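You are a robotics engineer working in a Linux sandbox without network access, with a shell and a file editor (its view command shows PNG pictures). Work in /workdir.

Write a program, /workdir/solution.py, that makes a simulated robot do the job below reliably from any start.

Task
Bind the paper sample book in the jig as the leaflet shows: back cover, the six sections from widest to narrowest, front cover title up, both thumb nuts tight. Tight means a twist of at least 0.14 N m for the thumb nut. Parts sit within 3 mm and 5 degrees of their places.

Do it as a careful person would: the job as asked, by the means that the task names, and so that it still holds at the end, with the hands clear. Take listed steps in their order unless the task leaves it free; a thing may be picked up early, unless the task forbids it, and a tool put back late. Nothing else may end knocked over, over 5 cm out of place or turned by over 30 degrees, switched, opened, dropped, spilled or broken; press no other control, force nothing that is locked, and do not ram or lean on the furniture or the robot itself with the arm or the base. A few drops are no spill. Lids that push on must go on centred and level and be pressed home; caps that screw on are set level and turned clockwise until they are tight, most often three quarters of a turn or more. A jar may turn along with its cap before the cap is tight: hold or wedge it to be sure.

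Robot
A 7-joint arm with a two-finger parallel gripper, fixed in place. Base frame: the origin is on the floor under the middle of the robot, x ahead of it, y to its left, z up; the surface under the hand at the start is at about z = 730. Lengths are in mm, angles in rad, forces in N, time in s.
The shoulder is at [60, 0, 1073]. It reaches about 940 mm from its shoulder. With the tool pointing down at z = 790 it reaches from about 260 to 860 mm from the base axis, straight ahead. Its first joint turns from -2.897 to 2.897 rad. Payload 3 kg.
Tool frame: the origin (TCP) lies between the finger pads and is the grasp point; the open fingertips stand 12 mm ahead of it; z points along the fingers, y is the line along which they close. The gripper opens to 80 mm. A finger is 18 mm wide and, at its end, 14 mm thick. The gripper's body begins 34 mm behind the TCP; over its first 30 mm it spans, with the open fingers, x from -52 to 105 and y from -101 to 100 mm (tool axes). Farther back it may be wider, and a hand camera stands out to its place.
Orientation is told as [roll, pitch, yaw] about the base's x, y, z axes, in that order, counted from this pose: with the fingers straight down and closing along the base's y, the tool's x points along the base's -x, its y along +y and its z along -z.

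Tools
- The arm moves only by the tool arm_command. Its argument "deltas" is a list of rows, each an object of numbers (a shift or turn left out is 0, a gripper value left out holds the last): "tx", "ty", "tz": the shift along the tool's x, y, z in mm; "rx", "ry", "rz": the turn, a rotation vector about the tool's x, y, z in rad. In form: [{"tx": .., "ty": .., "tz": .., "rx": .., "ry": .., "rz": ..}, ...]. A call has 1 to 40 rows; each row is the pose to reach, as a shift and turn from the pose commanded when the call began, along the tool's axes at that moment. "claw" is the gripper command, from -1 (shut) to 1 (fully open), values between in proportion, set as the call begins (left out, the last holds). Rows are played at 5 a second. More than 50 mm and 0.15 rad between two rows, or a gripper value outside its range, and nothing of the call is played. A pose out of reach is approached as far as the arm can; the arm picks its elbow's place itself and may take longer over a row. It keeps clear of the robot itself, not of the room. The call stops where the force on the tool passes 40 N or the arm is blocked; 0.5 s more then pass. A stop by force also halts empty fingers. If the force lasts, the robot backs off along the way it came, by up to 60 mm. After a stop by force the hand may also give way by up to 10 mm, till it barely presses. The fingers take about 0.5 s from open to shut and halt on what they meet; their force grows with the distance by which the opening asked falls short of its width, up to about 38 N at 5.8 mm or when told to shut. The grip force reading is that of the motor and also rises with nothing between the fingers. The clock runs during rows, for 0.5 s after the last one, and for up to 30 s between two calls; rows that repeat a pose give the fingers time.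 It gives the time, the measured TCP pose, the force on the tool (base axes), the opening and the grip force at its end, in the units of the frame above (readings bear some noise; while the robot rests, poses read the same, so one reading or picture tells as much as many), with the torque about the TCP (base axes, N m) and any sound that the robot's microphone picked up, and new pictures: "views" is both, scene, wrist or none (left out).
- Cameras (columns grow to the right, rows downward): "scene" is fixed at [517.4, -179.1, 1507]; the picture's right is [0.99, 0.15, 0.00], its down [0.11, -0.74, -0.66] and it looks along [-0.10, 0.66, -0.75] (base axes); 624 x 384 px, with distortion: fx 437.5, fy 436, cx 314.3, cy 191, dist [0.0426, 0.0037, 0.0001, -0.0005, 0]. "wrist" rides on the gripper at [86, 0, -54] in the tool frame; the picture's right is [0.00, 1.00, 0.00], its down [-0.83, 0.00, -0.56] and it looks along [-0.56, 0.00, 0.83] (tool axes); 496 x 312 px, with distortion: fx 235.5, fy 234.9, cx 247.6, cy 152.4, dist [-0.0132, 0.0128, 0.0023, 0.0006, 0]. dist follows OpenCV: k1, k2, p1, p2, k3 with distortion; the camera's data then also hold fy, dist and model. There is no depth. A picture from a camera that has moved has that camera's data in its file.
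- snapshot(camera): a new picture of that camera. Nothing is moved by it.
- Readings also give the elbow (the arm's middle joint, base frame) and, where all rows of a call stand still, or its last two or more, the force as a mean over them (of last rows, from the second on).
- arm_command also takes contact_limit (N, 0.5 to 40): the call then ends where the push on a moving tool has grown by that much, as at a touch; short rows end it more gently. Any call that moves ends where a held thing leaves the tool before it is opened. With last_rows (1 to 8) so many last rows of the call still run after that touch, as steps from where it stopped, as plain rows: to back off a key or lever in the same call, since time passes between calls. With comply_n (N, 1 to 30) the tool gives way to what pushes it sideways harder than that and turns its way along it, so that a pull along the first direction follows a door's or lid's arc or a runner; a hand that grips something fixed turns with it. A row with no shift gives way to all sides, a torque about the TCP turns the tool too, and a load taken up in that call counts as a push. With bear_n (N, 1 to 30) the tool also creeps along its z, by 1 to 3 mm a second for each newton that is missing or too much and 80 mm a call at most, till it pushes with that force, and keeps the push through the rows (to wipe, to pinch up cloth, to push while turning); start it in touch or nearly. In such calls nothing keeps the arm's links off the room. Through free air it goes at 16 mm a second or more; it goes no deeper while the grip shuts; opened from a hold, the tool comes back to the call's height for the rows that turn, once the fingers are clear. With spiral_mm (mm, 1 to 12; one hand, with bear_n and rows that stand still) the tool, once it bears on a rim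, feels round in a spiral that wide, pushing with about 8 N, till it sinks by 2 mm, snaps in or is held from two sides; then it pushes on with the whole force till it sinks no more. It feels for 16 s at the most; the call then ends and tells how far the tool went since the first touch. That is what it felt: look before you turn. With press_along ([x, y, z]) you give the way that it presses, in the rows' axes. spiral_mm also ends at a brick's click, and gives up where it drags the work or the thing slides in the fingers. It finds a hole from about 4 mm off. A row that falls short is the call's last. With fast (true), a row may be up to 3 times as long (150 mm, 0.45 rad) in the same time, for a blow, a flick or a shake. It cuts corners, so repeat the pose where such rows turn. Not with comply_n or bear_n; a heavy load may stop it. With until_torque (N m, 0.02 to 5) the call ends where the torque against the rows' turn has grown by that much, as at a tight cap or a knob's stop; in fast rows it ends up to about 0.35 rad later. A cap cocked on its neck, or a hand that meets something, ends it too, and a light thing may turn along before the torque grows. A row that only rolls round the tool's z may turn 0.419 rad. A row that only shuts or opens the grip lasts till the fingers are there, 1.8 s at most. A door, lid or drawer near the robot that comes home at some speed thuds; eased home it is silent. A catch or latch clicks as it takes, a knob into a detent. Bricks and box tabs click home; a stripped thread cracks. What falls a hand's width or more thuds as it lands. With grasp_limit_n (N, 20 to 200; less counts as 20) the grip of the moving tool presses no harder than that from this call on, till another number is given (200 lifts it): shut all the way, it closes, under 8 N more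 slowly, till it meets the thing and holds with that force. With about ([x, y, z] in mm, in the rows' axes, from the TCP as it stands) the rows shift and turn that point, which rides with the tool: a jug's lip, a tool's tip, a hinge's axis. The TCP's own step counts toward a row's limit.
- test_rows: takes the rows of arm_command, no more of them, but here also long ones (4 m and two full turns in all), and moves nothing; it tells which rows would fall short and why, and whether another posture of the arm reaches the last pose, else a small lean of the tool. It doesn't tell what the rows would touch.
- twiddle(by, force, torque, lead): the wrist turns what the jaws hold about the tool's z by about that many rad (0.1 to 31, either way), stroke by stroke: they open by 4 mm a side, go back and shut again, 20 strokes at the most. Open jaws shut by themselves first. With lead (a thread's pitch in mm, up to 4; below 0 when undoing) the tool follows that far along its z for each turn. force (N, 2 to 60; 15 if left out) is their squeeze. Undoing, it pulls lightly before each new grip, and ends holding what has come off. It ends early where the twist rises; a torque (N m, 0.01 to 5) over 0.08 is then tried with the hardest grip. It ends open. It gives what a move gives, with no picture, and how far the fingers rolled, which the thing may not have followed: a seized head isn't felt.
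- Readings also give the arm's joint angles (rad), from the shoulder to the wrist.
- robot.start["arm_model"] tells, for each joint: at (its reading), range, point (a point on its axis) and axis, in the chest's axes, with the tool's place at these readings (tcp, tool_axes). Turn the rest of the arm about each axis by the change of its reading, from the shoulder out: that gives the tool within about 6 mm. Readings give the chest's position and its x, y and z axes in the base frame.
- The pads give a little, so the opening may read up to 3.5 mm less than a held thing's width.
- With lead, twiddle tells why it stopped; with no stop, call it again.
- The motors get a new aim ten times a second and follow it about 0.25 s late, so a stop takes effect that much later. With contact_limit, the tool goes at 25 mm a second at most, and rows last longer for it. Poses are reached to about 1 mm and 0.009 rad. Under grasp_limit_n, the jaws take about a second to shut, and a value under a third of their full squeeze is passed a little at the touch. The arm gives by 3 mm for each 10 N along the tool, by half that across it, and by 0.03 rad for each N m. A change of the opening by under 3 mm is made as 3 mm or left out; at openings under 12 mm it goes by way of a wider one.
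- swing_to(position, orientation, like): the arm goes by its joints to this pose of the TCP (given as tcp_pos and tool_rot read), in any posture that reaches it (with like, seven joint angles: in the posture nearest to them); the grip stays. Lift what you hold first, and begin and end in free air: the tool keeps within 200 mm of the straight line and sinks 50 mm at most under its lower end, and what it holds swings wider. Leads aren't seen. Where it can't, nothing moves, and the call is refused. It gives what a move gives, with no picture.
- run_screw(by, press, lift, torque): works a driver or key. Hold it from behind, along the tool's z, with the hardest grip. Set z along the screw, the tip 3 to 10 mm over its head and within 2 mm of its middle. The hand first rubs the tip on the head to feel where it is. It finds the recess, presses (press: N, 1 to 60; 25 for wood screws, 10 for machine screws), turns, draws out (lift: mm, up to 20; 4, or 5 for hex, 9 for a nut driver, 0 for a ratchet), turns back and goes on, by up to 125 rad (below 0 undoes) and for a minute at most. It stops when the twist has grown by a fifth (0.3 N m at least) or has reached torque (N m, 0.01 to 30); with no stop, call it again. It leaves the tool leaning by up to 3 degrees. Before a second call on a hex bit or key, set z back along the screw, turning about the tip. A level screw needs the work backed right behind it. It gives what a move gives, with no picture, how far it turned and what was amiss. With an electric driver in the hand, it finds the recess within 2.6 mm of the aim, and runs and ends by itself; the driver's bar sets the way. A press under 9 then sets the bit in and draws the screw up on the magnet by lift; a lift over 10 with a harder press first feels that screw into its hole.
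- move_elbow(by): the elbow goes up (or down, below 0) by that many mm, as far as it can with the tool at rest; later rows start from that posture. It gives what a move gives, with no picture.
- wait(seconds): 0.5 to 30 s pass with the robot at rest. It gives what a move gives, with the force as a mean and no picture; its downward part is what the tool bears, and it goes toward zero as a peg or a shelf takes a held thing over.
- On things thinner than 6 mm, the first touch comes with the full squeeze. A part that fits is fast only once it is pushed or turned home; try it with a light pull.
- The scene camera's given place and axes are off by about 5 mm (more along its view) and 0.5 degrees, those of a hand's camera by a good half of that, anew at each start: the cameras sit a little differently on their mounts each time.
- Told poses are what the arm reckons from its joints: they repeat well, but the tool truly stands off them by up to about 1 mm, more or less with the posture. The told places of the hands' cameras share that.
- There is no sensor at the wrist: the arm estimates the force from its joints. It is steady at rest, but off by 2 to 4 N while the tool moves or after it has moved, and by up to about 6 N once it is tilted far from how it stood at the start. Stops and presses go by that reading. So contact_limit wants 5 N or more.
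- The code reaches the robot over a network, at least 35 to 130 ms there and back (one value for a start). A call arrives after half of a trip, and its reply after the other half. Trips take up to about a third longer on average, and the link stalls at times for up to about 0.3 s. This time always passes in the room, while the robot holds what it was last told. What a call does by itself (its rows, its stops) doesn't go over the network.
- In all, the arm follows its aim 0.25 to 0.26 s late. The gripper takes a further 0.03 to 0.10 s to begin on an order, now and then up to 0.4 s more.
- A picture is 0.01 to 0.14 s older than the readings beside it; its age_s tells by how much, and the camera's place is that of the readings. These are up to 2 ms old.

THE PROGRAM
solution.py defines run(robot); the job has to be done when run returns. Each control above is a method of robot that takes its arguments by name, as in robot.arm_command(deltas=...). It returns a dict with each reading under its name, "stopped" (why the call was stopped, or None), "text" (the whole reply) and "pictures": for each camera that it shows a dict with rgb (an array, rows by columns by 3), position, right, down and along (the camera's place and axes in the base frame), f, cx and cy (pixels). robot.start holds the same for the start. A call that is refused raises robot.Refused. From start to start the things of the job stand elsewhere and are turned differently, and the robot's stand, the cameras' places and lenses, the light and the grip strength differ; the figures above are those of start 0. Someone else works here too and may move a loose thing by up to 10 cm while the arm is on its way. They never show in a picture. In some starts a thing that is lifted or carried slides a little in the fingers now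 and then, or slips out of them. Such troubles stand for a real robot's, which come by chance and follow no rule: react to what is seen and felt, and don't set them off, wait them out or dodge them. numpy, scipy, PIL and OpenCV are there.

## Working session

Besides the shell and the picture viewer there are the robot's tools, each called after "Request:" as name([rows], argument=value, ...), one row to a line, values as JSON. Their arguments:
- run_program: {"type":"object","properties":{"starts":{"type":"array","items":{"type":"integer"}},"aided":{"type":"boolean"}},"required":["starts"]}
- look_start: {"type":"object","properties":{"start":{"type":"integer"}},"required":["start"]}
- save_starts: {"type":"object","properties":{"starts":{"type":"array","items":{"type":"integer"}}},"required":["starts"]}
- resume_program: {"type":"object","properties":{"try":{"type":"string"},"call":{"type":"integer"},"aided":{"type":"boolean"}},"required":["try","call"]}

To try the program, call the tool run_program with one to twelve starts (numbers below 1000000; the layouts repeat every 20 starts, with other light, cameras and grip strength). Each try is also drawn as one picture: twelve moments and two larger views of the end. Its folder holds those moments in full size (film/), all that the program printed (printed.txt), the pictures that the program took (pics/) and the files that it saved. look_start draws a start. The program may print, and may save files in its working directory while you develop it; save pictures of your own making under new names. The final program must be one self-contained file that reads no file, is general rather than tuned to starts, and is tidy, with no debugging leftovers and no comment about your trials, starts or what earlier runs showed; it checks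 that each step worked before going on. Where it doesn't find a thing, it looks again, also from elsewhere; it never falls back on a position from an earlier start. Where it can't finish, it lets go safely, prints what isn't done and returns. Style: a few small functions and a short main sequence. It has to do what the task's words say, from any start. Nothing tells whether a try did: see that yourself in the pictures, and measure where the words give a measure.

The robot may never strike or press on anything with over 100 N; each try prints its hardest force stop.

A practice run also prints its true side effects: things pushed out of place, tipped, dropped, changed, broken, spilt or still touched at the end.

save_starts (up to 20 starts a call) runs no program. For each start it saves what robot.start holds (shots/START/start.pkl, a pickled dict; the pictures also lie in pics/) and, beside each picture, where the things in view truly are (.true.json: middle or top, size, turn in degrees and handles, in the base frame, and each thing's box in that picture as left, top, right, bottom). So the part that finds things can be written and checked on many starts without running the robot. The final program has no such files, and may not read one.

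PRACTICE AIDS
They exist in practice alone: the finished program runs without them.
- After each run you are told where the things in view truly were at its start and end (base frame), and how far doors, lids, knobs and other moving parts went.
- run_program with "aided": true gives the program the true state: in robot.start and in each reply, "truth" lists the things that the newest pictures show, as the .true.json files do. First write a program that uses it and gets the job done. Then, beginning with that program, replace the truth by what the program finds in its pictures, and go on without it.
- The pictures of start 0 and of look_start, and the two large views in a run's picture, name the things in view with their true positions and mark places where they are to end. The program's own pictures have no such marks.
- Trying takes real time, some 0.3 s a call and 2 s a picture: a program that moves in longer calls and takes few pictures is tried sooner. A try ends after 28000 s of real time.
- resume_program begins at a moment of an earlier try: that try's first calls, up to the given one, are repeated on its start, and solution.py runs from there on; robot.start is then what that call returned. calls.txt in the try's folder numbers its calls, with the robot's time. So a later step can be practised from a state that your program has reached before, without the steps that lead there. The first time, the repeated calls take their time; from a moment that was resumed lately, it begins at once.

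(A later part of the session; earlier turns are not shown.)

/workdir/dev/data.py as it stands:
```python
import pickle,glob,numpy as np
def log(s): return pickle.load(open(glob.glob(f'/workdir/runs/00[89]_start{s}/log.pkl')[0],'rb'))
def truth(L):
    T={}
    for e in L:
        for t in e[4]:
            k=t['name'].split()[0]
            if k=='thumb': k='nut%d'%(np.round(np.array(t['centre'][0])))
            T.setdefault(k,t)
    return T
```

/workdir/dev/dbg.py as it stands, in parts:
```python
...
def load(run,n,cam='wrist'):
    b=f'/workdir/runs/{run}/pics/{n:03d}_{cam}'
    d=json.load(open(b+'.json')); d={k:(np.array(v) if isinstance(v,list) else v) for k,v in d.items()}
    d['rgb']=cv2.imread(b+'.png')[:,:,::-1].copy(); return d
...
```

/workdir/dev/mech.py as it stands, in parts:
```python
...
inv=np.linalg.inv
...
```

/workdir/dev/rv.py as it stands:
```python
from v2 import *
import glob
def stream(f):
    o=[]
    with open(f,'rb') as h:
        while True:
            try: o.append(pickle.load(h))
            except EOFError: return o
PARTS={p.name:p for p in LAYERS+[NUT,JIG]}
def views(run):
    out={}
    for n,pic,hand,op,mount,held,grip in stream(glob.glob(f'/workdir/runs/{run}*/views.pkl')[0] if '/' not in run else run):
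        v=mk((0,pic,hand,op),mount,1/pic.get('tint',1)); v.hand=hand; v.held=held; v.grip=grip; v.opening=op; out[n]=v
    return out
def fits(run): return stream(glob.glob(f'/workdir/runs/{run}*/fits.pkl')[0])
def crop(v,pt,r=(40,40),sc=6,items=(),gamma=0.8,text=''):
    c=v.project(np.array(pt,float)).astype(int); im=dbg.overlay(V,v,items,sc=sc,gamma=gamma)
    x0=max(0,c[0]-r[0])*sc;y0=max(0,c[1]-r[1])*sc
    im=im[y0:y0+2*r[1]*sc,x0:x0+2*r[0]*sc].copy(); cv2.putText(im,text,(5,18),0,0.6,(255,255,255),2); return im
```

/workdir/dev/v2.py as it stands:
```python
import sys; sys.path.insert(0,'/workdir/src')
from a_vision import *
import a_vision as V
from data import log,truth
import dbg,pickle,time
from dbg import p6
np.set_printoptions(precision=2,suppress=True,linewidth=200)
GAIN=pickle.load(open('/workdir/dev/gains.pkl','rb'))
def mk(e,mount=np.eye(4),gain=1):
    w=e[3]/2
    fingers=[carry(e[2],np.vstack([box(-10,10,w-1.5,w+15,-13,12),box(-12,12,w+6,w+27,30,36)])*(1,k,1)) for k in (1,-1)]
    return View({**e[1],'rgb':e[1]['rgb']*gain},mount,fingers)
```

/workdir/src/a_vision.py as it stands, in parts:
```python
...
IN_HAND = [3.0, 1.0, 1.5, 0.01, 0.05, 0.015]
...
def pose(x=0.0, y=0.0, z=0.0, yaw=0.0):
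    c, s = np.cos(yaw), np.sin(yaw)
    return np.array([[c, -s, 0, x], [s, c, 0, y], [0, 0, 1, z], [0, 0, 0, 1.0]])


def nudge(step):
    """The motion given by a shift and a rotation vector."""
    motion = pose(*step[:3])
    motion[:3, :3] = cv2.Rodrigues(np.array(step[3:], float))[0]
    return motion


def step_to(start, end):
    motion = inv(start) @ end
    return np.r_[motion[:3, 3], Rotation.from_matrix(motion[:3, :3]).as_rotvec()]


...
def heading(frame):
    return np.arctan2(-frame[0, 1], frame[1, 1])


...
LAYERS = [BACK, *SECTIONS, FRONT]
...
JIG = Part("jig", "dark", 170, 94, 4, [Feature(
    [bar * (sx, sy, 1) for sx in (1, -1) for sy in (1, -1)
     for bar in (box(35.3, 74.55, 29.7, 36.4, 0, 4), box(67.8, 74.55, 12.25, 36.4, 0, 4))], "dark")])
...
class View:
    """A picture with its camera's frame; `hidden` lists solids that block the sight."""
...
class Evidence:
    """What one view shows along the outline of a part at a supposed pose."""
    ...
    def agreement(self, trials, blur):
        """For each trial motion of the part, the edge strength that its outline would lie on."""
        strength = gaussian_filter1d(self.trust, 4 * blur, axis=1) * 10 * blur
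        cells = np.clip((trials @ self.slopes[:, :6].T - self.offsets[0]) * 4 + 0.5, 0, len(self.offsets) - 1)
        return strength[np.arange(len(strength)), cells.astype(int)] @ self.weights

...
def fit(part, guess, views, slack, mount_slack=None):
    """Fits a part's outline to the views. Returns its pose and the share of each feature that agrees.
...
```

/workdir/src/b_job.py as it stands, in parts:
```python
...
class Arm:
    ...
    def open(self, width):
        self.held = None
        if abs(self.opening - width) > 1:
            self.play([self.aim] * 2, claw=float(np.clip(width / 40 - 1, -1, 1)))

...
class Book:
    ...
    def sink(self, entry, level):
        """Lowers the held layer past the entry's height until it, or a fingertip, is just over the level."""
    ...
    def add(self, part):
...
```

```bash
cd /workdir/dev; cat > t.py <<'E'
from rv import *
NOM=pose(-86.2,0,54.2); 
for s in (1,2,3,4):
    Vs=views(f'012_start{s}'); F=fits(f'012_start{s}'); L=list(Vs.values())
    nom=pose(-86.2,0,54.2); nom[:3,:3]=Rotation.from_matrix([ (inv(v.hand)@v.told)[:3,:3] for v in L]).mean().as_matrix()
    def mkv(n,hidden=None,mount=np.eye(4)):
        v=Vs[n]; w=View(v.picture,np.eye(4),v.hidden if hidden is None else hidden); w.told=v.hand@nom; w.frame=w.told@mount; return w
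    J=[f for f in F if f[1]=='jig']; cal=list(Vs)[1:5]
    print(s,'old',p6(L[-1].mount))
    for name,vs in (('4 views',[mkv(n) for n in cal]),('all',[mkv(n) for n in cal]+[mkv(f[0],f[5]) for f in J[1:18]])):
        j=J[0][3]
        j,su=fit(JIG,j,vs,[3,3,.2,.002,.002,.03],[4,4,4,.006,.006,.006]); m=inv(vs[0].told)@vs[0].frame
        print('  ',name,p6(m),p6(j),su)
        out={}
        for f in J[1:]:
            v=Vs[f[0]]; w,_=fit(JIG,f[3],[mkv(f[0],f[5],m)],[2,2,2,.001,.001,.01]); out.setdefault(int((v.hand[2,3]-744)//30),[]).append((w[:3,3]-j[:3,3])@v.hand[:3,:3])
        G=[step_to(Vs[f[0]].hand,fit(PARTS[f[1]],f[3],[mkv(f[0],None,m)],IN_HAND)[0])[:3] for f in F if Vs[f[0]].held==f[1] and 'section' in f[1]][::2]
        print('      ',{k:np.mean(v,0) for k,v in sorted(out.items())},'grip',np.mean(G,0))
E
python3 t.py | cut -c1-250 | sed 's/array//g'
```

```text
1 old [2.27 -2.55 -1.13 r-0.12 p-0.34 y-0.23]
   4 views [2.81 -4.63 -0.82 r-0.73 p-0.48 y0.05] [402.71 578.53 743.43 r0.00 p-0.08 y49.70] [0.87]
       {0: ([-1.13,  1.83, -0.61]), 1: ([-0.65,  1.85, -0.35]), 2: ([-0.62,  1.12, -0.79]), 3: ([-0.41,  0.71, -0.53])} grip [ -1.38   1.25 -10.15]
   all [0.15 -3.03 -0.75 r-0.33 p0.28 y0.04] [402.09 578.74 743.40 r-0.02 p0.01 y50.00] [0.87]
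       {0: ([0.  , 0.03, 0.02]), 1: ([0.38, 0.16, 0.36]), 2: ([ 0.09, -0.16, -0.02]), 3: ([ 0.04, -0.2 , -0.12])} grip [-0.45 -0.04 -9.98]
2 old [-1.05 1.59 -3.31 r0.15 p0.26 y0.06]
   4 views [-1.36 1.64 -3.15 r0.13 p0.37 y0.13] [494.71 537.61 742.23 r0.10 p0.04 y134.97] [0.99]
       {0: ([ 0.36, -0.32,  0.44]), 2: ([-0.01, -0.15,  0.39]), 3: ([-0.24, -0.16,  0.33])} grip [ 1.19 -0.22 -9.63]
   all [-0.96 1.05 -3.05 r-0.04 p0.25 y0.14] [494.79 537.65 742.26 r0.08 p0.05 y135.00] [0.93]
       {0: ([ 0.18, -0.07,  0.08]), 2: ([-0.03,  0.03,  0.01]), 3: ([-0.08, -0.04,  0.08])} grip [ 0.94 -0.03 -9.77]
3 old [-1.04 2.13 1.22 r0.40 p0.56 y0.36]
   4 views [-0.46 2.04 1.35 r0.34 p0.36 y0.63] [438.59 438.61 745.28 r-0.11 p0.24 y49.81] [0.93]
       {0: ([ 0.68, -0.49,  0.58]), 2: ([ 0.45, -0.29,  0.44]), 3: ([-0.19, -0.03,  0.09])} grip [ 1.15 -0.56 -9.3 ]
   all [0.19 1.16 1.42 r0.07 p0.18 y0.31] [438.79 438.78 745.25 r-0.16 p0.26 y50.02] [0.78]
       {0: ([ 0.07, -0.02,  0.17]), 2: ([ 0.05, -0.06, -0.06]), 3: ([-0.34, -0.05, -0.24])} grip [ 0.76 -0.05 -9.43]
4 old [1.49 -2.96 0.61 r-0.21 p0.13 y0.36]
   4 views [1.56 -3.18 0.87 r-0.29 p0.07 y0.27] [318.23 572.59 745.66 r-0.01 p-0.04 y135.09] [0.99]
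       {0: ([ 0.06,  0.14, -0.09]), 2: ([ 0.08,  0.22, -0.24]), 3: ([ 0.05,  0.07, -0.34])} grip [  0.11   0.02 -10.14]
   all [1.30 -3.24 0.85 r-0.32 p0.14 y0.31] [318.21 572.58 745.71 r0.03 p-0.05 y135.06] [0.91]
       {0: ([ 0.02, -0.04, -0.14]), 2: ([ 0.07,  0.11, -0.28]), 3: ([ 0.08,  0.01, -0.34])} grip [  0.08  -0.14 -10.11]
```

```bash
cd /workdir/dev; cat > t.py <<'E'
from rv import *
for s in (1,3,4):
    Vs=views(f'012_start{s}'); L=list(Vs.values())
    A=np.vstack([np.c_[v.hand[:3,:3],np.eye(3)] for v in L]); b=np.concatenate([v.told[:3,3]-v.hand[:3,3] for v in L])
    x=np.linalg.lstsq(A,b,rcond=None)[0]; r=(b-A@x).reshape(-1,3)
    Rm=Rotation.from_matrix([(inv(v.hand)@v.told)[:3,:3] for v in L]).mean()
    rw=np.array([(Rotation.from_matrix(v.told[:3,:3])*Rm.inv()*Rotation.from_matrix(v.hand[:3,:3]).inv()).as_rotvec()*1000 for v in L])
    for i,(v,q,w) in enumerate(zip(L,r,rw)):
        if i<6 or norm(q)>0.7: print(s,v.picture['n'],q,w,v.hand[:3,3],round(heading(v.hand),2))
E
python3 t.py; grep -n "snapshot" /workdir/dev/base.py /workdir/dev/mech.py | head; cat /workdir/runs/012_start1/pics/005_wrist.json
```

```text
1 2 [-0.33  0.16  0.03] [ 0.01  1.6  -1.23] [ 313.3  430.8 1010. ] 1.05
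1 4 [-0.04  0.22  0.12] [ 0.92 -1.76  0.34] [371.7 525.7 889.8] 1.03
1 6 [-0.67  0.26 -0.05] [-0.12 -1.07  2.23] [412.3 574.6 835.4] -0.54
1 9 [ 0.3  -0.22  0.3 ] [-1.16  1.05  0.03] [394.2 584.9 835.3] 2.6
1 11 [-0.09  0.08  0.32] [-1.59  0.04 -1.57] [398.7 570.8 834.3] -2.1
1 14 [-0.11  0.26  0.12] [-1.15  0.27  1.19] [ 314.4  432.4 1009.9] 1.04
1 169 [-1.05 -0.5   0.4 ] [-0.36 -2.47  1.64] [131.1 610.5 890.7] 1.45
1 174 [ 0.27 -0.76 -0.77] [-1.34  1.16  0.05] [129.9 674.  805.8] -2.46
1 194 [ 0.6  -0.37  0.03] [-1.71  1.94  0.17] [404.4 575.4 822.6] 0.87
1 249 [ 0.43 -0.48 -0.48] [-1.07 -1.15 -1.69] [598.1 398.3 891.3] 0.64
1 301 [-0.09  0.32 -0.75] [-1.03  1.95  0.23] [409.6 570.9 822.4] 0.87
1 424 [0.01 0.58 0.45] [-2.01 -0.31 -0.87] [440.1 376.1 889.9] 0.78
1 497 [ 0.55 -0.5  -0.29] [ 0.55 -2.33  0.31] [504.8 484.7 889.5] 0.83
1 501 [ 0.65 -0.15 -0.26] [0.77 1.48 0.56] [ 100.3  499.7 1009.9] 1.49
3 2 [-0.2  -0.04  0.34] [-1.02 -0.4  -1.32] [ 300.6  323.4 1009.4] 0.94
3 4 [ 0.08  0.07 -0.44] [-0.11 -0.29  0.78] [400.7 386.6 890.6] 0.85
3 6 [-0.03  0.27  0.26] [-0.43  1.44  0.31] [447.  429.3 834.4] -0.72
3 9 [-0.37 -0.06  0.13] [ 1.08  0.63 -1.62] [431.6 443.2 835.2] 2.43
3 11 [ 0.41 -0.34  0.43] [ 0.89  1.57 -1.34] [432.1 428.6 835.3] -2.28
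3 14 [ 0.35 -0.17 -0.09] [-0.49  0.01  1.63] [ 326.6  308.8 1010.2] 0.86
3 98 [ 0.82 -0.31 -0.04] [ 3.2   1.41 -1.29] [301.5 676.1 889.5] 1.23
3 255 [0.69 0.09 0.21] [1.34 2.4  1.13] [445.7 432.  822.2] 0.87
3 316 [ 0.39 -0.5  -0.39] [-0.79 -0.41  0.51] [528.9 208.2 889.7] 0.42
4 2 [-0.05  0.39  0.23] [-3.46 -0.61  2.19] [ 305.3  366.7 1009.9] 0.98
4 4 [ 0.16 -0.04 -0.15] [-0.56 -0.27 -0.12] [293.8 516.4 889.7] 1.14
4 6 [ 0.14 -0.41  0.03] [-2.79  0.73  1.85] [329.3 569.  835.4] -0.43
4 9 [-0.2  -0.17 -0.05] [-0.6   1.4  -3.05] [311.2 576.4 834.8] 2.72
4 11 [ 0.39  0.3  -0.35] [-3.56  3.02 -2.63] [315.5 563.6 835.5] -2.0
4 14 [0.23 0.35 0.04] [-1.47 -1.28  0.18] [ 246.7  417.  1009.8] 1.14
4 100 [-0.67 -0.3  -0.18] [-1.36  0.52  3.16] [ 63.7 604.6 890.1] 1.56
/workdir/dev/base.py:25:        r=s.r.snapshot(camera=cam)
/workdir/dev/mech.py:47:        r=s.robot.snapshot(camera='wrist')
{"position": [326.7, 451.8, 944.0], "right": [-0.8606, 0.5093, 0.0025], "down": [0.4221, 0.7105, 0.563], "along": [0.285, 0.4857, -0.8264], "f": 235.5, "cx": 247.6, "cy": 152.4, "fy": 234.9, "dist": [-0.0132, 0.0128, 0.0023, 0.0006, 0], "model": "radial", "age_s": 0.045}
```

```bash
cd /workdir/dev; grep -n "TRUE thumb" ../runs/012_start2/trace.txt | head; cat > t.py <<'E'
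from v2 import *
import json,glob
for s in range(20):
    seen={}
    T=json.load(open(glob.glob(f'/workdir/shots/{s}/pics/*scene.true.json')[0]))
    T=T if isinstance(T,list) else T.get('things',T)
    a=[(t['centre'],t['yaw']) for t in T if 'nut' in t['name']]
    L=log(s); b=sorted({(tuple(t['centre']),t['yaw']) for e in L for t in e[4] if 'nut' in t['name']})
    for e in L:
        for t in e[4]: seen.setdefault(t['name'],set()).add((tuple(t['centre']),t['yaw']))
    print(s,a,b if len(b)!=2 or s==2 else '',{k:v for k,v in seen.items() if len(v)>1 and 'nut' not in k})
E
python3 t.py | cut -c1-260; sed -n 1,12p ../runs/012_start2/trace.txt | cut -c1-150
```

```text
1:[0 0s 0.0m]     TRUE thumb nut (589.0, 401.0, 745.0) -50.0 0
0 [([270.0, 593.0, 745.0], -45.0), ([489.0, 341.0, 745.0], -39.0)]  {}
1 [([260.0, 644.0, 745.0], -52.0), ([487.0, 425.0, 745.0], -50.0)]  {}
2 [([372.0, 633.0, 745.0], -85.0), ([589.0, 401.0, 745.0], -50.0)] [((372.0, 633.0, 745.0), -85.0), ((589.0, 401.0, 745.0), -50.0)] {}
3 [([316.0, 572.0, 745.0], -37.0), ([534.0, 316.0, 745.0], -43.0)]  {}
4 [([200.0, 669.0, 745.0], -43.0), ([413.0, 454.0, 745.0], -50.0)]  {}
5 [([266.0, 601.0, 745.0], -45.0), ([470.0, 352.0, 745.0], -38.0)]  {}
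6 [([544.0, 292.0, 745.0], -92.0), ([567.0, -50.0, 745.0], -103.0)]  {}
7 [([386.0, 643.0, 745.0], -37.0), ([590.0, 428.0, 745.0], -49.0)]  {}
8 [([311.0, 572.0, 745.0], -41.0), ([542.0, 290.0, 745.0], -31.0)]  {}
9 [([224.0, 684.0, 745.0], -53.0), ([470.0, 432.0, 745.0], -32.0)]  {}
10 [([639.0, -292.0, 745.0], -136.0), ([433.0, -523.0, 745.0], -144.0)]  {}
11 [([257.0, 681.0, 745.0], -36.0), ([515.0, 426.0, 745.0], -54.0)]  {}
12 [([234.0, 565.0, 745.0], -43.0), ([430.0, 341.0, 745.0], -47.0)]  {}
13 [([208.0, 624.0, 745.0], -55.0), ([470.0, 378.0, 745.0], -38.0)]  {}
14 [([190.0, 660.0, 745.0], -45.0), ([418.0, 460.0, 745.0], -60.0)]  {}
15 [([253.0, 642.0, 745.0], -59.0), ([472.0, 460.0, 745.0], -147.0)]  {}
16 [([293.0, 647.0, 745.0], -42.0), ([541.0, 414.0, 745.0], -59.0)]  {}
17 [([266.0, 520.0, 745.0], -44.0), ([491.0, 333.0, 745.0], -63.0)]  {}
18 [([200.0, 678.0, 745.0], -46.0), ([387.0, 433.0, 745.0], -25.0)]  {}
19 [([263.0, 644.0, 745.0], -142.0), ([471.0, 421.0, 745.0], -55.0)]  {}
[0 0s 0.0m]     TRUE thumb nut (589.0, 401.0, 745.0) -50.0 0
[0 0s 0.0m] overview
[2 2s 0.1m]   -> overview [622.51 657.60 730.00 r0.00 p0.00 y-42.70]
[2 2s 0.1m] calibrate
[2 2s 0.1m] find jig
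[4 6s 0.3m]   recognise jig [495.38 538.11 742.25 r0.19 p0.03 y135.06]
[11 19s 0.9m]   fit jig [496.54 538.32 742.23 r0.11 p0.01 y134.98] d [-0.67 -0.97 -0.01 -0.08 -0.03 -0.08] [0.95]
[11 19s 0.9m]   -> calibrate [-1.05 1.59 -3.31 r0.15 p0.26 y0.06]
[11 19s 0.9m] overview
[14 26s 1.2m]   -> overview [627.38 670.57 730.00 r0.00 p0.00 y-43.19]
[14 26s 1.2m] lay back cover
[14 26s 1.2m] take back cover
```

```bash
cd /workdir/dev; grep -h "TEXT" ../runs/012*/trace.txt | grep -v "gripper_width: \(0\.\|30\|29\)" | cut -c1-500 | head -5; grep -h -c "sink.*True" ../runs/012*/trace.txt;  grep -h "lower 1[46].* left [1-9][0-9]*\.\|lower 5\.. left [1-9]" ../runs/012*/trace.txt; sed -n '/lay orange/,/close_on orange/p' ../runs/012_start1/trace.txt | cut -c1-150
cat > t.py <<'E'
from rv import *
old=V.coarse_fit
def cem(N,blurs,K):
    def f(part,where,views,slack):
        evidence=[Evidence(view,part,where,16) for view in views]
        noise=np.random.default_rng(0).normal(size=(N,6)); noise[0]=0
        best,spread=np.zeros(6),np.diag(slack)
        for blur in blurs:
            trials=best+noise@spread.T
            merit=sum(e.agreement(trials,blur) for e in evidence)-1.5*((trials/slack)**2).sum(1)
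            elite=trials[np.argsort(-merit)[:K]]
            best,spread=elite[0],np.linalg.cholesky(np.cov(elite.T)+np.diag(0.03*slack)**2)
        return best
    return f
cases=[];held=[]
for s in (2,4):
    Vs=views(f'012_start{s}'); F=fits(f'012_start{s}'); ns=list(Vs)
    for f in F:
        v=Vs[f[0]]
        if f[1] in PARTS and PARTS[f[1]] in LAYERS and min(f[4])>.6:
            if not v.held and abs(f[2][2,3]-748.5)<2.5 and v.opening<75 and abs(v.hand[2,2]-1)<.01 and v.hand[2,3]<830: cases.append((PARTS[f[1]],f[3],[Vs[ns[ns.index(f[0])-1]],v]))
            if v.held and len(held)<200: held.append((PARTS[f[1]],f[3],[v]))
held=held[::5]
print(len(cases),len(held))
for name,cs,sl in (('lying 2 views',cases,[4,4,8,.15,.08,.04]),('lying glance',[(a,b,c[:1]) for a,b,c in cases],[4,4,8,.15,.08,.04]),('held',held,[5,1,3,.01,.12,.015])):
  for cn,cf in (('old',old),('cem4',cem(1500,(2.2,1.5,1,.7),40)),('cem5',cem(1500,(3,2.2,1.5,1,.7),50))):
    V.coarse_fit=cf; rng=np.random.default_rng(1); ok=ok2=n=0; t=time.time()
    for p,w,vs in cs:
        for k in range(3):
            g=w@nudge(rng.normal(size=6)*sl); r,su=fit(p,g,vs,sl); d=step_to(w,r); n+=1; ok+=norm(d[:3])<3.5 and norm(d[3:])<.06
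            r,su=fit(p,r,vs,sl); d=step_to(w,r); ok2+=norm(d[:3])<3.5 and norm(d[3:])<.06
    print(name,cn,ok,ok2,n,round((time.time()-t)/n/2,3),flush=True)
E
python3 t.py
```

```text
[502 672s 45.5m] TEXT time: 672.5 | tcp_pos: [303.1, 614.5, 807.0] | tool_rot: [0.011, 0.011, -0.23] | force: [-0.4, -0.8, -0.8] | mean force: [-0.58, -0.54, -1.0] | wrist_torque: [0.1, -0.13, 0.09] | gripper_width: 31.0 | grip_force: 0.1 | joint angles: [1.143, 0.7, 0.054, 1.768, -0.037, 0.665, 1.442] | elbow: [166.8, 244.0, 1260.9] | chest position: [-0.1, 0.0, 1072.9] | chest axes: [[1.0, 0.0, 0.0], [0.0, 1.0, 0.0], [0.0, 0.0, 1.0]] | fingers rolled: 12.008 | s
8
6
8
8
[339 415s 24.8m]   -> lower 14.4 left 10.6 z 807.1
[355 427s 26.3m]   -> lower 14.7 left 11.0 z 807.5
[87 96s 5.6m]   -> lower 5.3 left 2.3 z 758.8
[211 279s 15.7m] lay orange section
[211 279s 15.7m] take orange section
[211 279s 15.7m] find orange section
[211 279s 15.7m] overview 0.0
[213 282s 15.9m]   -> overview 0.0 [565.02 649.52 730.00 r0.00 p0.00 y-41.99]
[213 282s 15.9m] overview 0.5
[215 285s 16.0m]   -> overview 0.5 [565.02 649.52 730.00 r0.00 p0.00 y-41.99]
[215 285s 16.0m] overview -0.5
[217 289s 16.2m]   -> overview -0.5 [559.33 641.78 730.00 r0.00 p0.00 y-44.64]
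[219 292s 16.2m]   recognise orange section [476.62 291.65 748.69 r-0.02 p0.00 y-49.06]
[219 292s 16.3m]   recognise front cover [529.18 336.79 748.64 r-0.02 p0.01 y-48.71]
[223 299s 16.4m]   fit orange section [476.83 291.62 748.18 r0.01 p-0.08 y-49.39] d [ 0.16  0.14 -0.5   0.03 -0.09 -0.33] [0.85 1.  ]
[225 303s 16.6m]   -> lower 14 2 left -0.6 z 758.3
[226 304s 16.7m]   -> close_on orange section 43.4 [0.27 0.15 -10.12 r-0.11 p-0.08 y179.80]
15 15
lying 2 views old 38 41 45 0.126
lying 2 views cem4 38 43 45 0.121
lying 2 views cem5 37 42 45 0.129
lying glance old 20 21 45 0.058
lying glance cem4 21 23 45 0.057
lying glance cem5 18 22 45 0.059
held old 33 38 45 0.073
held cem4 35 40 45 0.062
held cem5 34 41 45 0.072
```

```bash
cd /workdir/src; ls -la; cat make.sh; cat a_vision.py
```

```text
total 60
drwxr-xr-x  2 agent agent  4096 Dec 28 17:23 .
drwxr-xr-x 10 agent agent  4096 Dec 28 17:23 ..
-rw-r--r--  1 agent agent 19689 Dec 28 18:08 a_vision.py
-rw-r--r--  1 agent agent 20542 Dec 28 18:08 b_job.py
-rw-r--r--  1 agent agent  3627 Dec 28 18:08 c_debug.py
-rwxr-xr-x  1 agent agent   221 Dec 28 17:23 make.sh
#!/bin/sh
cd /workdir/src
if [ "$1" = final ]; then cat a_vision.py b_job.py > ../solution.py; else cat a_vision.py b_job.py c_debug.py $1 > ../solution.py; fi
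python3 -m py_compile ../solution.py && wc -l ../solution.py
"""Binds the paper sample book: back cover, six sections, front cover, two thumb nuts.

Parts are found by colour and then measured by fitting their outlines to wrist pictures.
Poses are 4 x 4 frames with z up. A part's origin is the middle of its underside, and its y points to the spine.
"""
from dataclasses import dataclass

import cv2
import numpy as np
from numpy.linalg import inv, norm
from scipy.ndimage import gaussian_filter1d
from scipy.spatial.transform import Rotation

TABLE, BOARD_TOP, JIG_FLOOR, RAIL_TOP = 730.0, 739.0, 744.0, 749.0
POST_X, POST_Y, POST_TIP = 40.0, 20.0, 53.0
SPINE_TO_HOLE = 9.0
LEAFLET_LEAN = 0.49

SHOULDER = np.array([60.0, 0.0, 0.0])
REACH = 786.0  # from the shoulder's axis, with the hand upright
TRAVEL_Z = 835.0  # held parts pass over the posts
FINGERTIP = 12.0
FINGER_ROOM = 24.0
TORQUE = 0.25
TRIES = 8

# how far a guessed pose may be off, along and about its own axes
LYING = [2.5, 2.5, 0.6, 0.003, 0.003, 0.03]
STANDING = [1.2, 1.2, 0.2, 0.001, 0.001, 0.01]
SEATED = [1.2, 1.2, 1.0, 0.01, 0.01, 0.01]
IN_HAND = [3.0, 1.0, 1.5, 0.01, 0.05, 0.015]

# hue, half its range, least and most saturation, least and most brightness
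COLOURS = {
    "blue": (206, 14, 0.42, 2, 0.2, 2),
    "green": (114, 28, 0.33, 2, 0.1, 2),
    "yellow": (56, 15, 0.46, 2, 0.15, 2),
    "orange": (27, 15, 0.6, 2, 0.2, 2),
    "pink": (308, 46, 0.22, 0.62, 0.25, 2),
    "red": (2, 12, 0.56, 2, 0.15, 2),
    "navy": (225, 24, 0.18, 0.58, -1, 0.6),
    "brass": (43, 18, 0.56, 2, 0.12, 2),
}
# where the leaflet shows each colour: across from its middle, and up from its foot
LEAFLET_PRINTS = {"blue": (53, 235), "green": (151, 235), "yellow": (-148, 150), "orange": (-47, 150),
                  "pink": (53, 151), "red": (154, 152), "navy": (-48, 224)}


class Setback(Exception):
    """A step went wrong and may be tried again."""


class Unfinished(Exception):
    """The job can't go on."""


# Geometry

def pose(x=0.0, y=0.0, z=0.0, yaw=0.0):
    c, s = np.cos(yaw), np.sin(yaw)
    return np.array([[c, -s, 0, x], [s, c, 0, y], [0, 0, 1, z], [0, 0, 0, 1.0]])


def nudge(step):
    """The motion given by a shift and a rotation vector."""
    motion = pose(*step[:3])
    motion[:3, :3] = cv2.Rodrigues(np.array(step[3:], float))[0]
    return motion


def step_to(start, end):
    motion = inv(start) @ end
    return np.r_[motion[:3, 3], Rotation.from_matrix(motion[:3, :3]).as_rotvec()]


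def pitch(angle):
    return nudge([0, 0, 0, 0, angle, 0])


def up(frame, height):
    return pose(z=height) @ frame


def carry(frame, points):
    return points @ frame[:3, :3].T + frame[:3, 3]


def wrap(angle):
    return (angle + np.pi) % (2 * np.pi) - np.pi


def heading(frame):
    return np.arctan2(-frame[0, 1], frame[1, 1])


def levelled(frame, z):
    return pose(*frame[:2, 3], z, heading(frame))


def polar(frame):
    """Distance and bearing from the shoulder's axis."""
    x, y, _ = frame[:3, 3] - SHOULDER
    return np.hypot(x, y), np.arctan2(y, x)


def facing(radius, bearing, z):
    return pose(*SHOULDER[:2], z, bearing) @ pose(radius)


def twist(hand):
    """How far the last joint is from the middle of its range."""
    return wrap(heading(hand) - polar(hand)[1] - np.pi / 4)


def box(x0, x1, y0, y1, z0, z1):
    return np.array([(x, y, z) for x in (x0, x1) for y in (y0, y1) for z in (z0, z1)], float)


def patch(half_x, half_y, cell=1):
    x, y = np.meshgrid(np.arange(-half_x, half_x + cell / 2, cell), np.arange(-half_y, half_y + cell / 2, cell))
    return np.dstack([x, y, np.zeros_like(x)])


def lathe(x, y, *rings, sides=24):
    a = np.linspace(0, 2 * np.pi, sides, endpoint=False)
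    return np.vstack([np.c_[x + r * np.cos(a), y + r * np.sin(a), np.full(sides, z)] for r, z in rings])


# The things

@dataclass(eq=False)
class Feature:
    """Convex solids whose joint outline shows in pictures; a hole has the colour on its outside."""
    solids: list
    colour: str
    hole: bool = False
    weight: float = 1.0


@dataclass(eq=False)
class Part:
    name: str
    colour: str
    length: float
    width: float
    height: float
    features: list

    @property
    def body(self):
        return box(-self.length / 2, self.length / 2, -self.width / 2, self.width / 2, 0, self.height)


def plate(name, colour, length, width, height):
    holes = [lathe(x, width / 2 - SPINE_TO_HOLE, (3.65, height)) for x in (-POST_X, POST_X)]
    part = Part(name, colour, length, width, height, [])
    part.features = [Feature([part.body], colour), Feature(holes, colour, True, 2)]
    return part


def posts(above, places=((-POST_X, POST_Y), (POST_X, POST_Y))):
    rods = [lathe(x, y, (3, above), (3, POST_TIP - 1.2), (2, POST_TIP), sides=12) for x, y in places]
    return Part("posts", "brass", 6, 6, POST_TIP, [Feature(rods, "brass")])


BACK = plate("back cover", "navy", 134, 58, 4)
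BACK.features[1] = posts(BACK.height).features[0]
FRONT = plate("front cover", "navy", 134, 32, 4)
FRONT.features.append(Feature([box(-28.5, 28.5, -11.4, 11.4, 4, 4)], "navy", True))
SECTIONS = [plate(f"{colour} section", colour, 130, 56 - 4 * i, 6)
            for i, colour in enumerate(("blue", "green", "yellow", "orange", "pink", "red"))]
LAYERS = [BACK, *SECTIONS, FRONT]
NUT = Part("thumb nut", "brass", 20, 20, 13, [
    Feature([lathe(0, 0, (9.7, 2.5), (9.7, 13))], "brass"), Feature([lathe(0, 0, (3.2, 13))], "brass", True)])
JIG = Part("jig", "dark", 170, 94, 4, [Feature(
    [bar * (sx, sy, 1) for sx in (1, -1) for sy in (1, -1)
     for bar in (box(35.3, 74.55, 29.7, 36.4, 0, 4), box(67.8, 74.55, 12.25, 36.4, 0, 4))], "dark")])


def place_of(part):
    """A layer's pose in the book."""
    level = sum(layer.height for layer in LAYERS[:LAYERS.index(part)])
    return pose(0, (BACK.width - part.width) / 2, level)


def on_leaflet(across, upward):
    return across, upward * np.sin(LEAFLET_LEAN), upward * np.cos(LEAFLET_LEAN)


# Seeing

def ramp(value, soft):
    return np.clip(0.5 + value / soft, 0, 1)


def sample(image, pixels, how=cv2.INTER_LINEAR):
    pixels = pixels.astype(np.float32)
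    return cv2.remap(image, pixels[..., 0], pixels[..., 1], how)


class View:
    """A picture with its camera's frame; `hidden` lists solids that block the sight."""

    def __init__(self, picture, mount=np.eye(4), hidden=()):
        self.picture, self.mount, self.hidden = picture, mount, list(hidden)
        self.rgb = picture["rgb"].astype(np.float32)
        self.told = pose(*picture["position"])
        self.told[:3, :3] = np.array([picture[k] for k in ("right", "down", "along")]).T
        self.frame = self.told @ mount
        self.free = np.zeros(self.rgb.shape[:2], np.float32)
        self.free[3:-3, 3:-3] = 1
        for solid in hidden:
            cv2.fillConvexPoly(self.free, cv2.convexHull(self.project(solid).astype(np.int32)), 0)
        self.maps = {}

    def without(self, solids):
        return View(self.picture, self.mount, self.hidden + list(solids))

    def project(self, points, frame=None):
        frame, lens = self.frame if frame is None else frame, self.picture
        local = (points - frame[:3, 3]) @ frame[:3, :3]
        x, y = np.moveaxis(np.clip(local[..., :2] / np.maximum(local[..., 2:], 1), -30, 30), -1, 0)
        k1, k2, p1, p2, k3 = lens.get("dist", np.zeros(5))
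        r2 = np.minimum(x * x + y * y, 2)
        gain = 1 + r2 * (k1 + r2 * (k2 + r2 * k3))
        bent = np.stack([x * gain + 2 * p1 * x * y + p2 * (r2 + 2 * x * x),
                         y * gain + 2 * p2 * x * y + p1 * (r2 + 2 * y * y)], -1)
        return bent * (lens["f"], lens.get("fy", lens["f"])) + (lens["cx"], lens["cy"])

    def likeness(self, colour):
        """How well each pixel matches a colour, from 0 to 1."""
        if colour not in self.maps:
            smooth = cv2.GaussianBlur(self.rgb, (0, 0), 1.0 if colour == "navy" else 0.5)
            hue, sat, val = cv2.split(cv2.cvtColor(smooth / 255, cv2.COLOR_RGB2HSV))
            sat += 0.6 * np.maximum(val - 0.6, 0)  # highlights are washed out
            if colour == "dark":
                like = ramp(0.6 - val / (cv2.dilate(val, np.ones((15, 15))) + 0.02), 0.4)
            else:
                middle, span, s0, s1, v0, v1 = COLOURS[colour]
                like = (ramp(span - abs((hue - middle + 180) % 360 - 180), 8) * ramp(sat - s0, 0.16)
                        * ramp(s1 - sat, 0.16) * ramp(val - v0, 0.1) * ramp(v1 - val, 0.1))
            self.maps[colour] = like
        return self.maps[colour]


def find_leaflet(view, ahead):
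    """Matches the leaflet's coloured prints near the frame `ahead`. Returns a score and the middle of its foot."""
    blurred = {c: cv2.GaussianBlur(view.likeness(c) * view.free, (0, 0), 2) for c in LEAFLET_PRINTS}
    best = 0.0, ahead
    for reach, cell, swing in ((300, 8, 0.8), (16, 2, 0.06)):
        middle, grid = best[1], patch(reach, reach, cell)
        for yaw in np.linspace(-swing, swing, 33):
            frame = middle @ pose(yaw=yaw)
            score = np.mean([sample(blurred[c], view.project(carry(frame, grid + on_leaflet(u + k, h - k / 4))))
                             for c, (u, h) in LEAFLET_PRINTS.items() for k in (-20, 0, 20)], 0)
            i = np.unravel_index(score.argmax(), score.shape)
            best = max(best, (score[i], frame @ pose(*grid[i])), key=lambda match: match[0])
    return best


def template(part, yaw, cell):
    """Weights that reward the part's colour on its top face and punish it round about."""
    reach = int((np.hypot(part.length, part.width) / 2 + 10) / cell)
    u, v = np.meshgrid(*[np.arange(-reach, reach + 1) * cell] * 2)
    x, y = abs(u * np.cos(yaw) + v * np.sin(yaw)), abs(v * np.cos(yaw) - u * np.sin(yaw))
    beyond = np.maximum(x - part.length / 2, y - part.width / 2)
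    if part is NUT:
        beyond = np.hypot(x, y) - part.width / 2
    inside, around = beyond < 0, (beyond > 2) & (beyond < 10)
    if part is FRONT:
        label = (x < 28) & (y < 11)
        inside, around = inside & ~label, around | label
    if part is JIG:
        inside = (x > 35) & (x < 74) & (y > 12) & (y < 36.5) & ((x > 67.5) | (y > 29.5))
        around = (beyond < -3) & ~inside
    return (inside / inside.sum() - around / around.sum()).astype(np.float32)


def has_colours(view, part, where):
    """Whether a layer shows its colour at an end and in the middle, where only the front cover has a label."""
    spots = [view.project(carry(where, patch(8, 8) + (x, 0, part.height))) for x in (0, -54, 54)]
    middle, *ends = [sample(view.likeness(part.colour), pixels).mean() > 0.45 for pixels in spots]
    return any(ends) and middle != (part is FRONT)


def candidates(view, part, middle, reach, z, count):
    """The best matches of a part lying flat at height z, within `reach` of `middle`: (score, pose)."""
    cell = 1.5 if part is NUT else 2.5
    steps = np.arange(-reach - part.length / 2 - 12, reach + part.length / 2 + 12, cell)
    x, y = np.meshgrid(middle[0, 3] + steps, middle[1, 3] + steps)
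    pixels = view.project(np.dstack([x, y, np.full_like(x, z + part.height)]))
    like = sample(view.likeness(part.colour) * view.free, pixels)
    yaws = [0.0] if part is NUT else np.linspace(0, np.pi, 45, endpoint=False)
    scores = np.array([cv2.filter2D(like, -1, template(part, yaw, cell), borderType=cv2.BORDER_CONSTANT)
                       for yaw in yaws])
    best = np.where(np.hypot(x - middle[0, 3], y - middle[1, 3]) <= reach, scores.max(0), -1)
    found = []
    while len(found) < count and best.max() > 0.2:
        i = np.unravel_index(best.argmax(), best.shape)
        found.append((best[i], pose(x[i], y[i], z, yaws[scores[:, i[0], i[1]].argmax()])))
        best[np.hypot(x - x[i], y - y[i]) < part.length / 2 + 5] = -1
    return found


def outline(view, part, where):
    """Points on the visible outline (part's frame), their normals in the picture and their features."""
    points, normals, owners = [], [], []
    for index, feature in enumerate(part.features):
        corners = [view.project(carry(where, solid)).astype(np.float32) for solid in feature.solids]
        hulls = [cv2.convexHull(c, returnPoints=False)[:, 0] for c in corners]
        filled = np.zeros_like(view.free)
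        for pixels, hull in zip(corners, hulls):
            cv2.fillConvexPoly(filled, np.round(pixels[hull] * 16).astype(np.int32), 1, shift=4)
        for solid, pixels, hull in zip(feature.solids, corners, hulls):
            for a, b in zip(hull, np.roll(hull, -1)):
                run = pixels[b] - pixels[a]
                size = max(float(np.hypot(*run)), 1e-3)
                count = int(np.clip(size / 3.5, 1, 150))
                along = (np.arange(count)[:, None] + 0.5) / count
                on_edge = solid[a] + along * (solid[b] - solid[a])
                normal = np.array([run[1], -run[0]]) / size
                spots = view.project(carry(where, on_edge))[None]
                seen = (sample(view.free, spots) > 0.99) & (sample(filled, spots + 2.5 * normal) < 0.5)
                points += list(on_edge[seen[0]])
                normals += [-normal if feature.hole else normal] * seen.sum()
                owners += [index] * seen.sum()
    return np.reshape(points, (-1, 3)), np.reshape(normals, (-1, 2)), np.array(owners, int)


def edge_profiles(view, part, pixels, normals, owners, offsets):
    """Along each normal: the size of the colour step, and how much it looks like the part's edge."""
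    spots = pixels[:, None] + offsets[:, None] * normals[:, None]
    sideways = (normals[:, ::-1] * (1, -1))[:, None]
    colours = np.mean([sample(view.rgb, spots + k * sideways, cv2.INTER_CUBIC) for k in (-0.8, 0, 0.8)], 0)
    step = norm(gaussian_filter1d(colours, 2.5, axis=1, order=1), axis=2) * 4
    trust = step / (step + 2 + 0.04 * colours.max(2))
    for index, feature in enumerate(part.features):
        own = owners == index
        if own.any():
            inner = sample(view.likeness(feature.colour), spots[own] - 2 * normals[own, None])
            outer = sample(view.likeness(feature.colour), spots[own] + 2 * normals[own, None])
            trust[own] *= (0.3 + 0.7 * inner) * (1 - 0.4 * outer)
    return step, trust


class Evidence:
    """What one view shows along the outline of a part at a supposed pose."""

    def __init__(self, view, part, where, reach):
        points, normals, self.owners = outline(view, part, where)
        self.pixels = view.project(carry(where, points))
        self.offsets = np.arange(-reach - 2, reach + 2.01, 0.25)
        self.weights = np.array([feature.weight for feature in part.features])[self.owners]
        sizes = [0.1] * 3 + [0.001] * 3
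        tiny = [nudge(step) for step in np.diag(sizes)]
        moved = [view.project(carry(where @ t, points)) for t in tiny]
        moved += [view.project(carry(where, points), view.frame @ t) for t in tiny]
        self.slopes = ((np.array(moved) - self.pixels) * normals).sum(2).T / (sizes * 2)
        self.step = self.trust = np.zeros((0, len(self.offsets)))
        if len(points):
            self.step, self.trust = edge_profiles(view, part, self.pixels, normals, self.owners, self.offsets)
        self.trust[:, 1:-1] *= (self.step[:, 1:-1] >= self.step[:, :-2]) & (self.step[:, 1:-1] > self.step[:, 2:])
        self.trust[:, abs(self.offsets) > reach] = 0

    def agreement(self, trials, blur):
        """For each trial motion of the part, the edge strength that its outline would lie on."""
        strength = gaussian_filter1d(self.trust, 4 * blur, axis=1) * 10 * blur
        cells = np.clip((trials @ self.slopes[:, :6].T - self.offsets[0]) * 4 + 0.5, 0, len(self.offsets) - 1)
        return strength[np.arange(len(strength)), cells.astype(int)] @ self.weights

    def nearest(self, spread):
        """The offset of the most likely edge on each normal, and the trust in it."""
        i = np.clip((self.trust * np.exp(-0.5 * (self.offsets / spread) ** 2)).argmax(1), 1, len(self.offsets) - 2)
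        rows = np.arange(len(i))
        a, b, c = (self.step[rows, i + k] for k in (-1, 0, 1))
        fine = np.clip(0.5 * (a - c) / np.minimum(a - 2 * b + c, -1e-6), -0.5, 0.5)
        return self.offsets[i] + 0.25 * fine, self.trust[rows, i]


def coarse_fit(part, where, views, slack):
    """Tries many poses within the slack and returns the one whose outline lies best on edges."""
    evidence = [Evidence(view, part, where, 16) for view in views]
    noise = np.random.default_rng(0).normal(size=(2500, 6)) * slack
    noise[0] = 0
    best = np.zeros(6)
    for spread, blur in ((1, 1.6), (0.4, 1.0), (0.15, 0.7)):
        trials = best + spread * noise
        merit = sum(e.agreement(trials, blur) for e in evidence)
        best = trials[(merit - 1.5 * ((trials / slack) ** 2).sum(1)).argmax()]
    return best


def fit(part, guess, views, slack, mount_slack=None):
    """Fits a part's outline to the views. Returns its pose and the share of each feature that agrees.

    `slack` is how far the guess may be off along and about its own axes. With `mount_slack`
    the camera's seat on the hand is fitted too, and the views are corrected.
    """
    slack = np.array(slack, float)
    spare = len(part.features)
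    prior = 1 / np.r_[slack, [1e-6] * 6 if mount_slack is None else mount_slack, [0.3] * spare] ** 2
    state = np.r_[coarse_fit(part, guess, views, slack), np.zeros(6 + spare)]
    seats = [view.frame for view in views]
    for spread in (2.0, 1.3, 1.0, 0.8) if mount_slack is None else (8, 6, 4, 3, 2, 1.3, 1.0, 0.8):
        evidence = [Evidence(view, part, guess @ nudge(state[:6]), np.ceil(2 * spread)) for view in views]
        owners = np.concatenate([e.owners for e in evidence])
        offsets, trust = np.concatenate([e.nearest(spread) for e in evidence], 1)
        slopes = np.c_[np.vstack([e.slopes for e in evidence]), np.eye(spare)[owners]]
        weights = trust * np.concatenate([e.weights for e in evidence])
        change, misses = np.zeros_like(state), offsets - state[12:][owners]
        for _ in range(6):
            w = 2 * weights / (1 + ((misses - slopes @ change) / (0.5 * spread)) ** 2)
            change = np.linalg.solve(slopes.T * w @ slopes + np.diag(prior), slopes.T @ (w * misses) - prior * state)
        state += change
        for view, seat in zip(views, seats):
            view.frame = seat @ nudge(state[6:12])
    agrees = (abs(misses - slopes @ change) < 0.8) & (trust > 0.2)
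    support = [agrees[owners == i].sum() / max((owners == i).sum(), 12) for i in range(spare)]
    return guess @ nudge(state[:6]), np.array(support)


def recognise(view, part, middle, reach, levels):
    """The pose of a part near `middle`, lying flat at one of the levels, that the view bears out; or None."""
    matches = [(0.6 if part in LAYERS else 0.75, None)]
    for _, guess in candidates(view, part, middle, reach, levels[0], 2):
        if part in LAYERS and not has_colours(view, part, guess):
            continue
        ray = up(guess, part.height)[:3, 3] - view.frame[:3, 3]
        for z in levels:
            for turn in (0, np.pi) if part in LAYERS else (0,):
                start = pose(*ray * (z - levels[0]) / ray[2]) @ guess @ pose(yaw=turn)
                where, support = fit(part, start, [view], LYING)
                matches.append((support.prod() ** (1 / len(support)), where))
    return max(matches, key=lambda match: match[0])[1]


def confirm(part, guess, view, slack):
    """The pose of a part that should be at about `guess`."""
    where, support = fit(part, guess, [view], slack)
    if support.min() < 0.3 or support.mean() < 0.5:
        raise Setback(f"the {part.name} can't be seen where it should be")
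    return where
```

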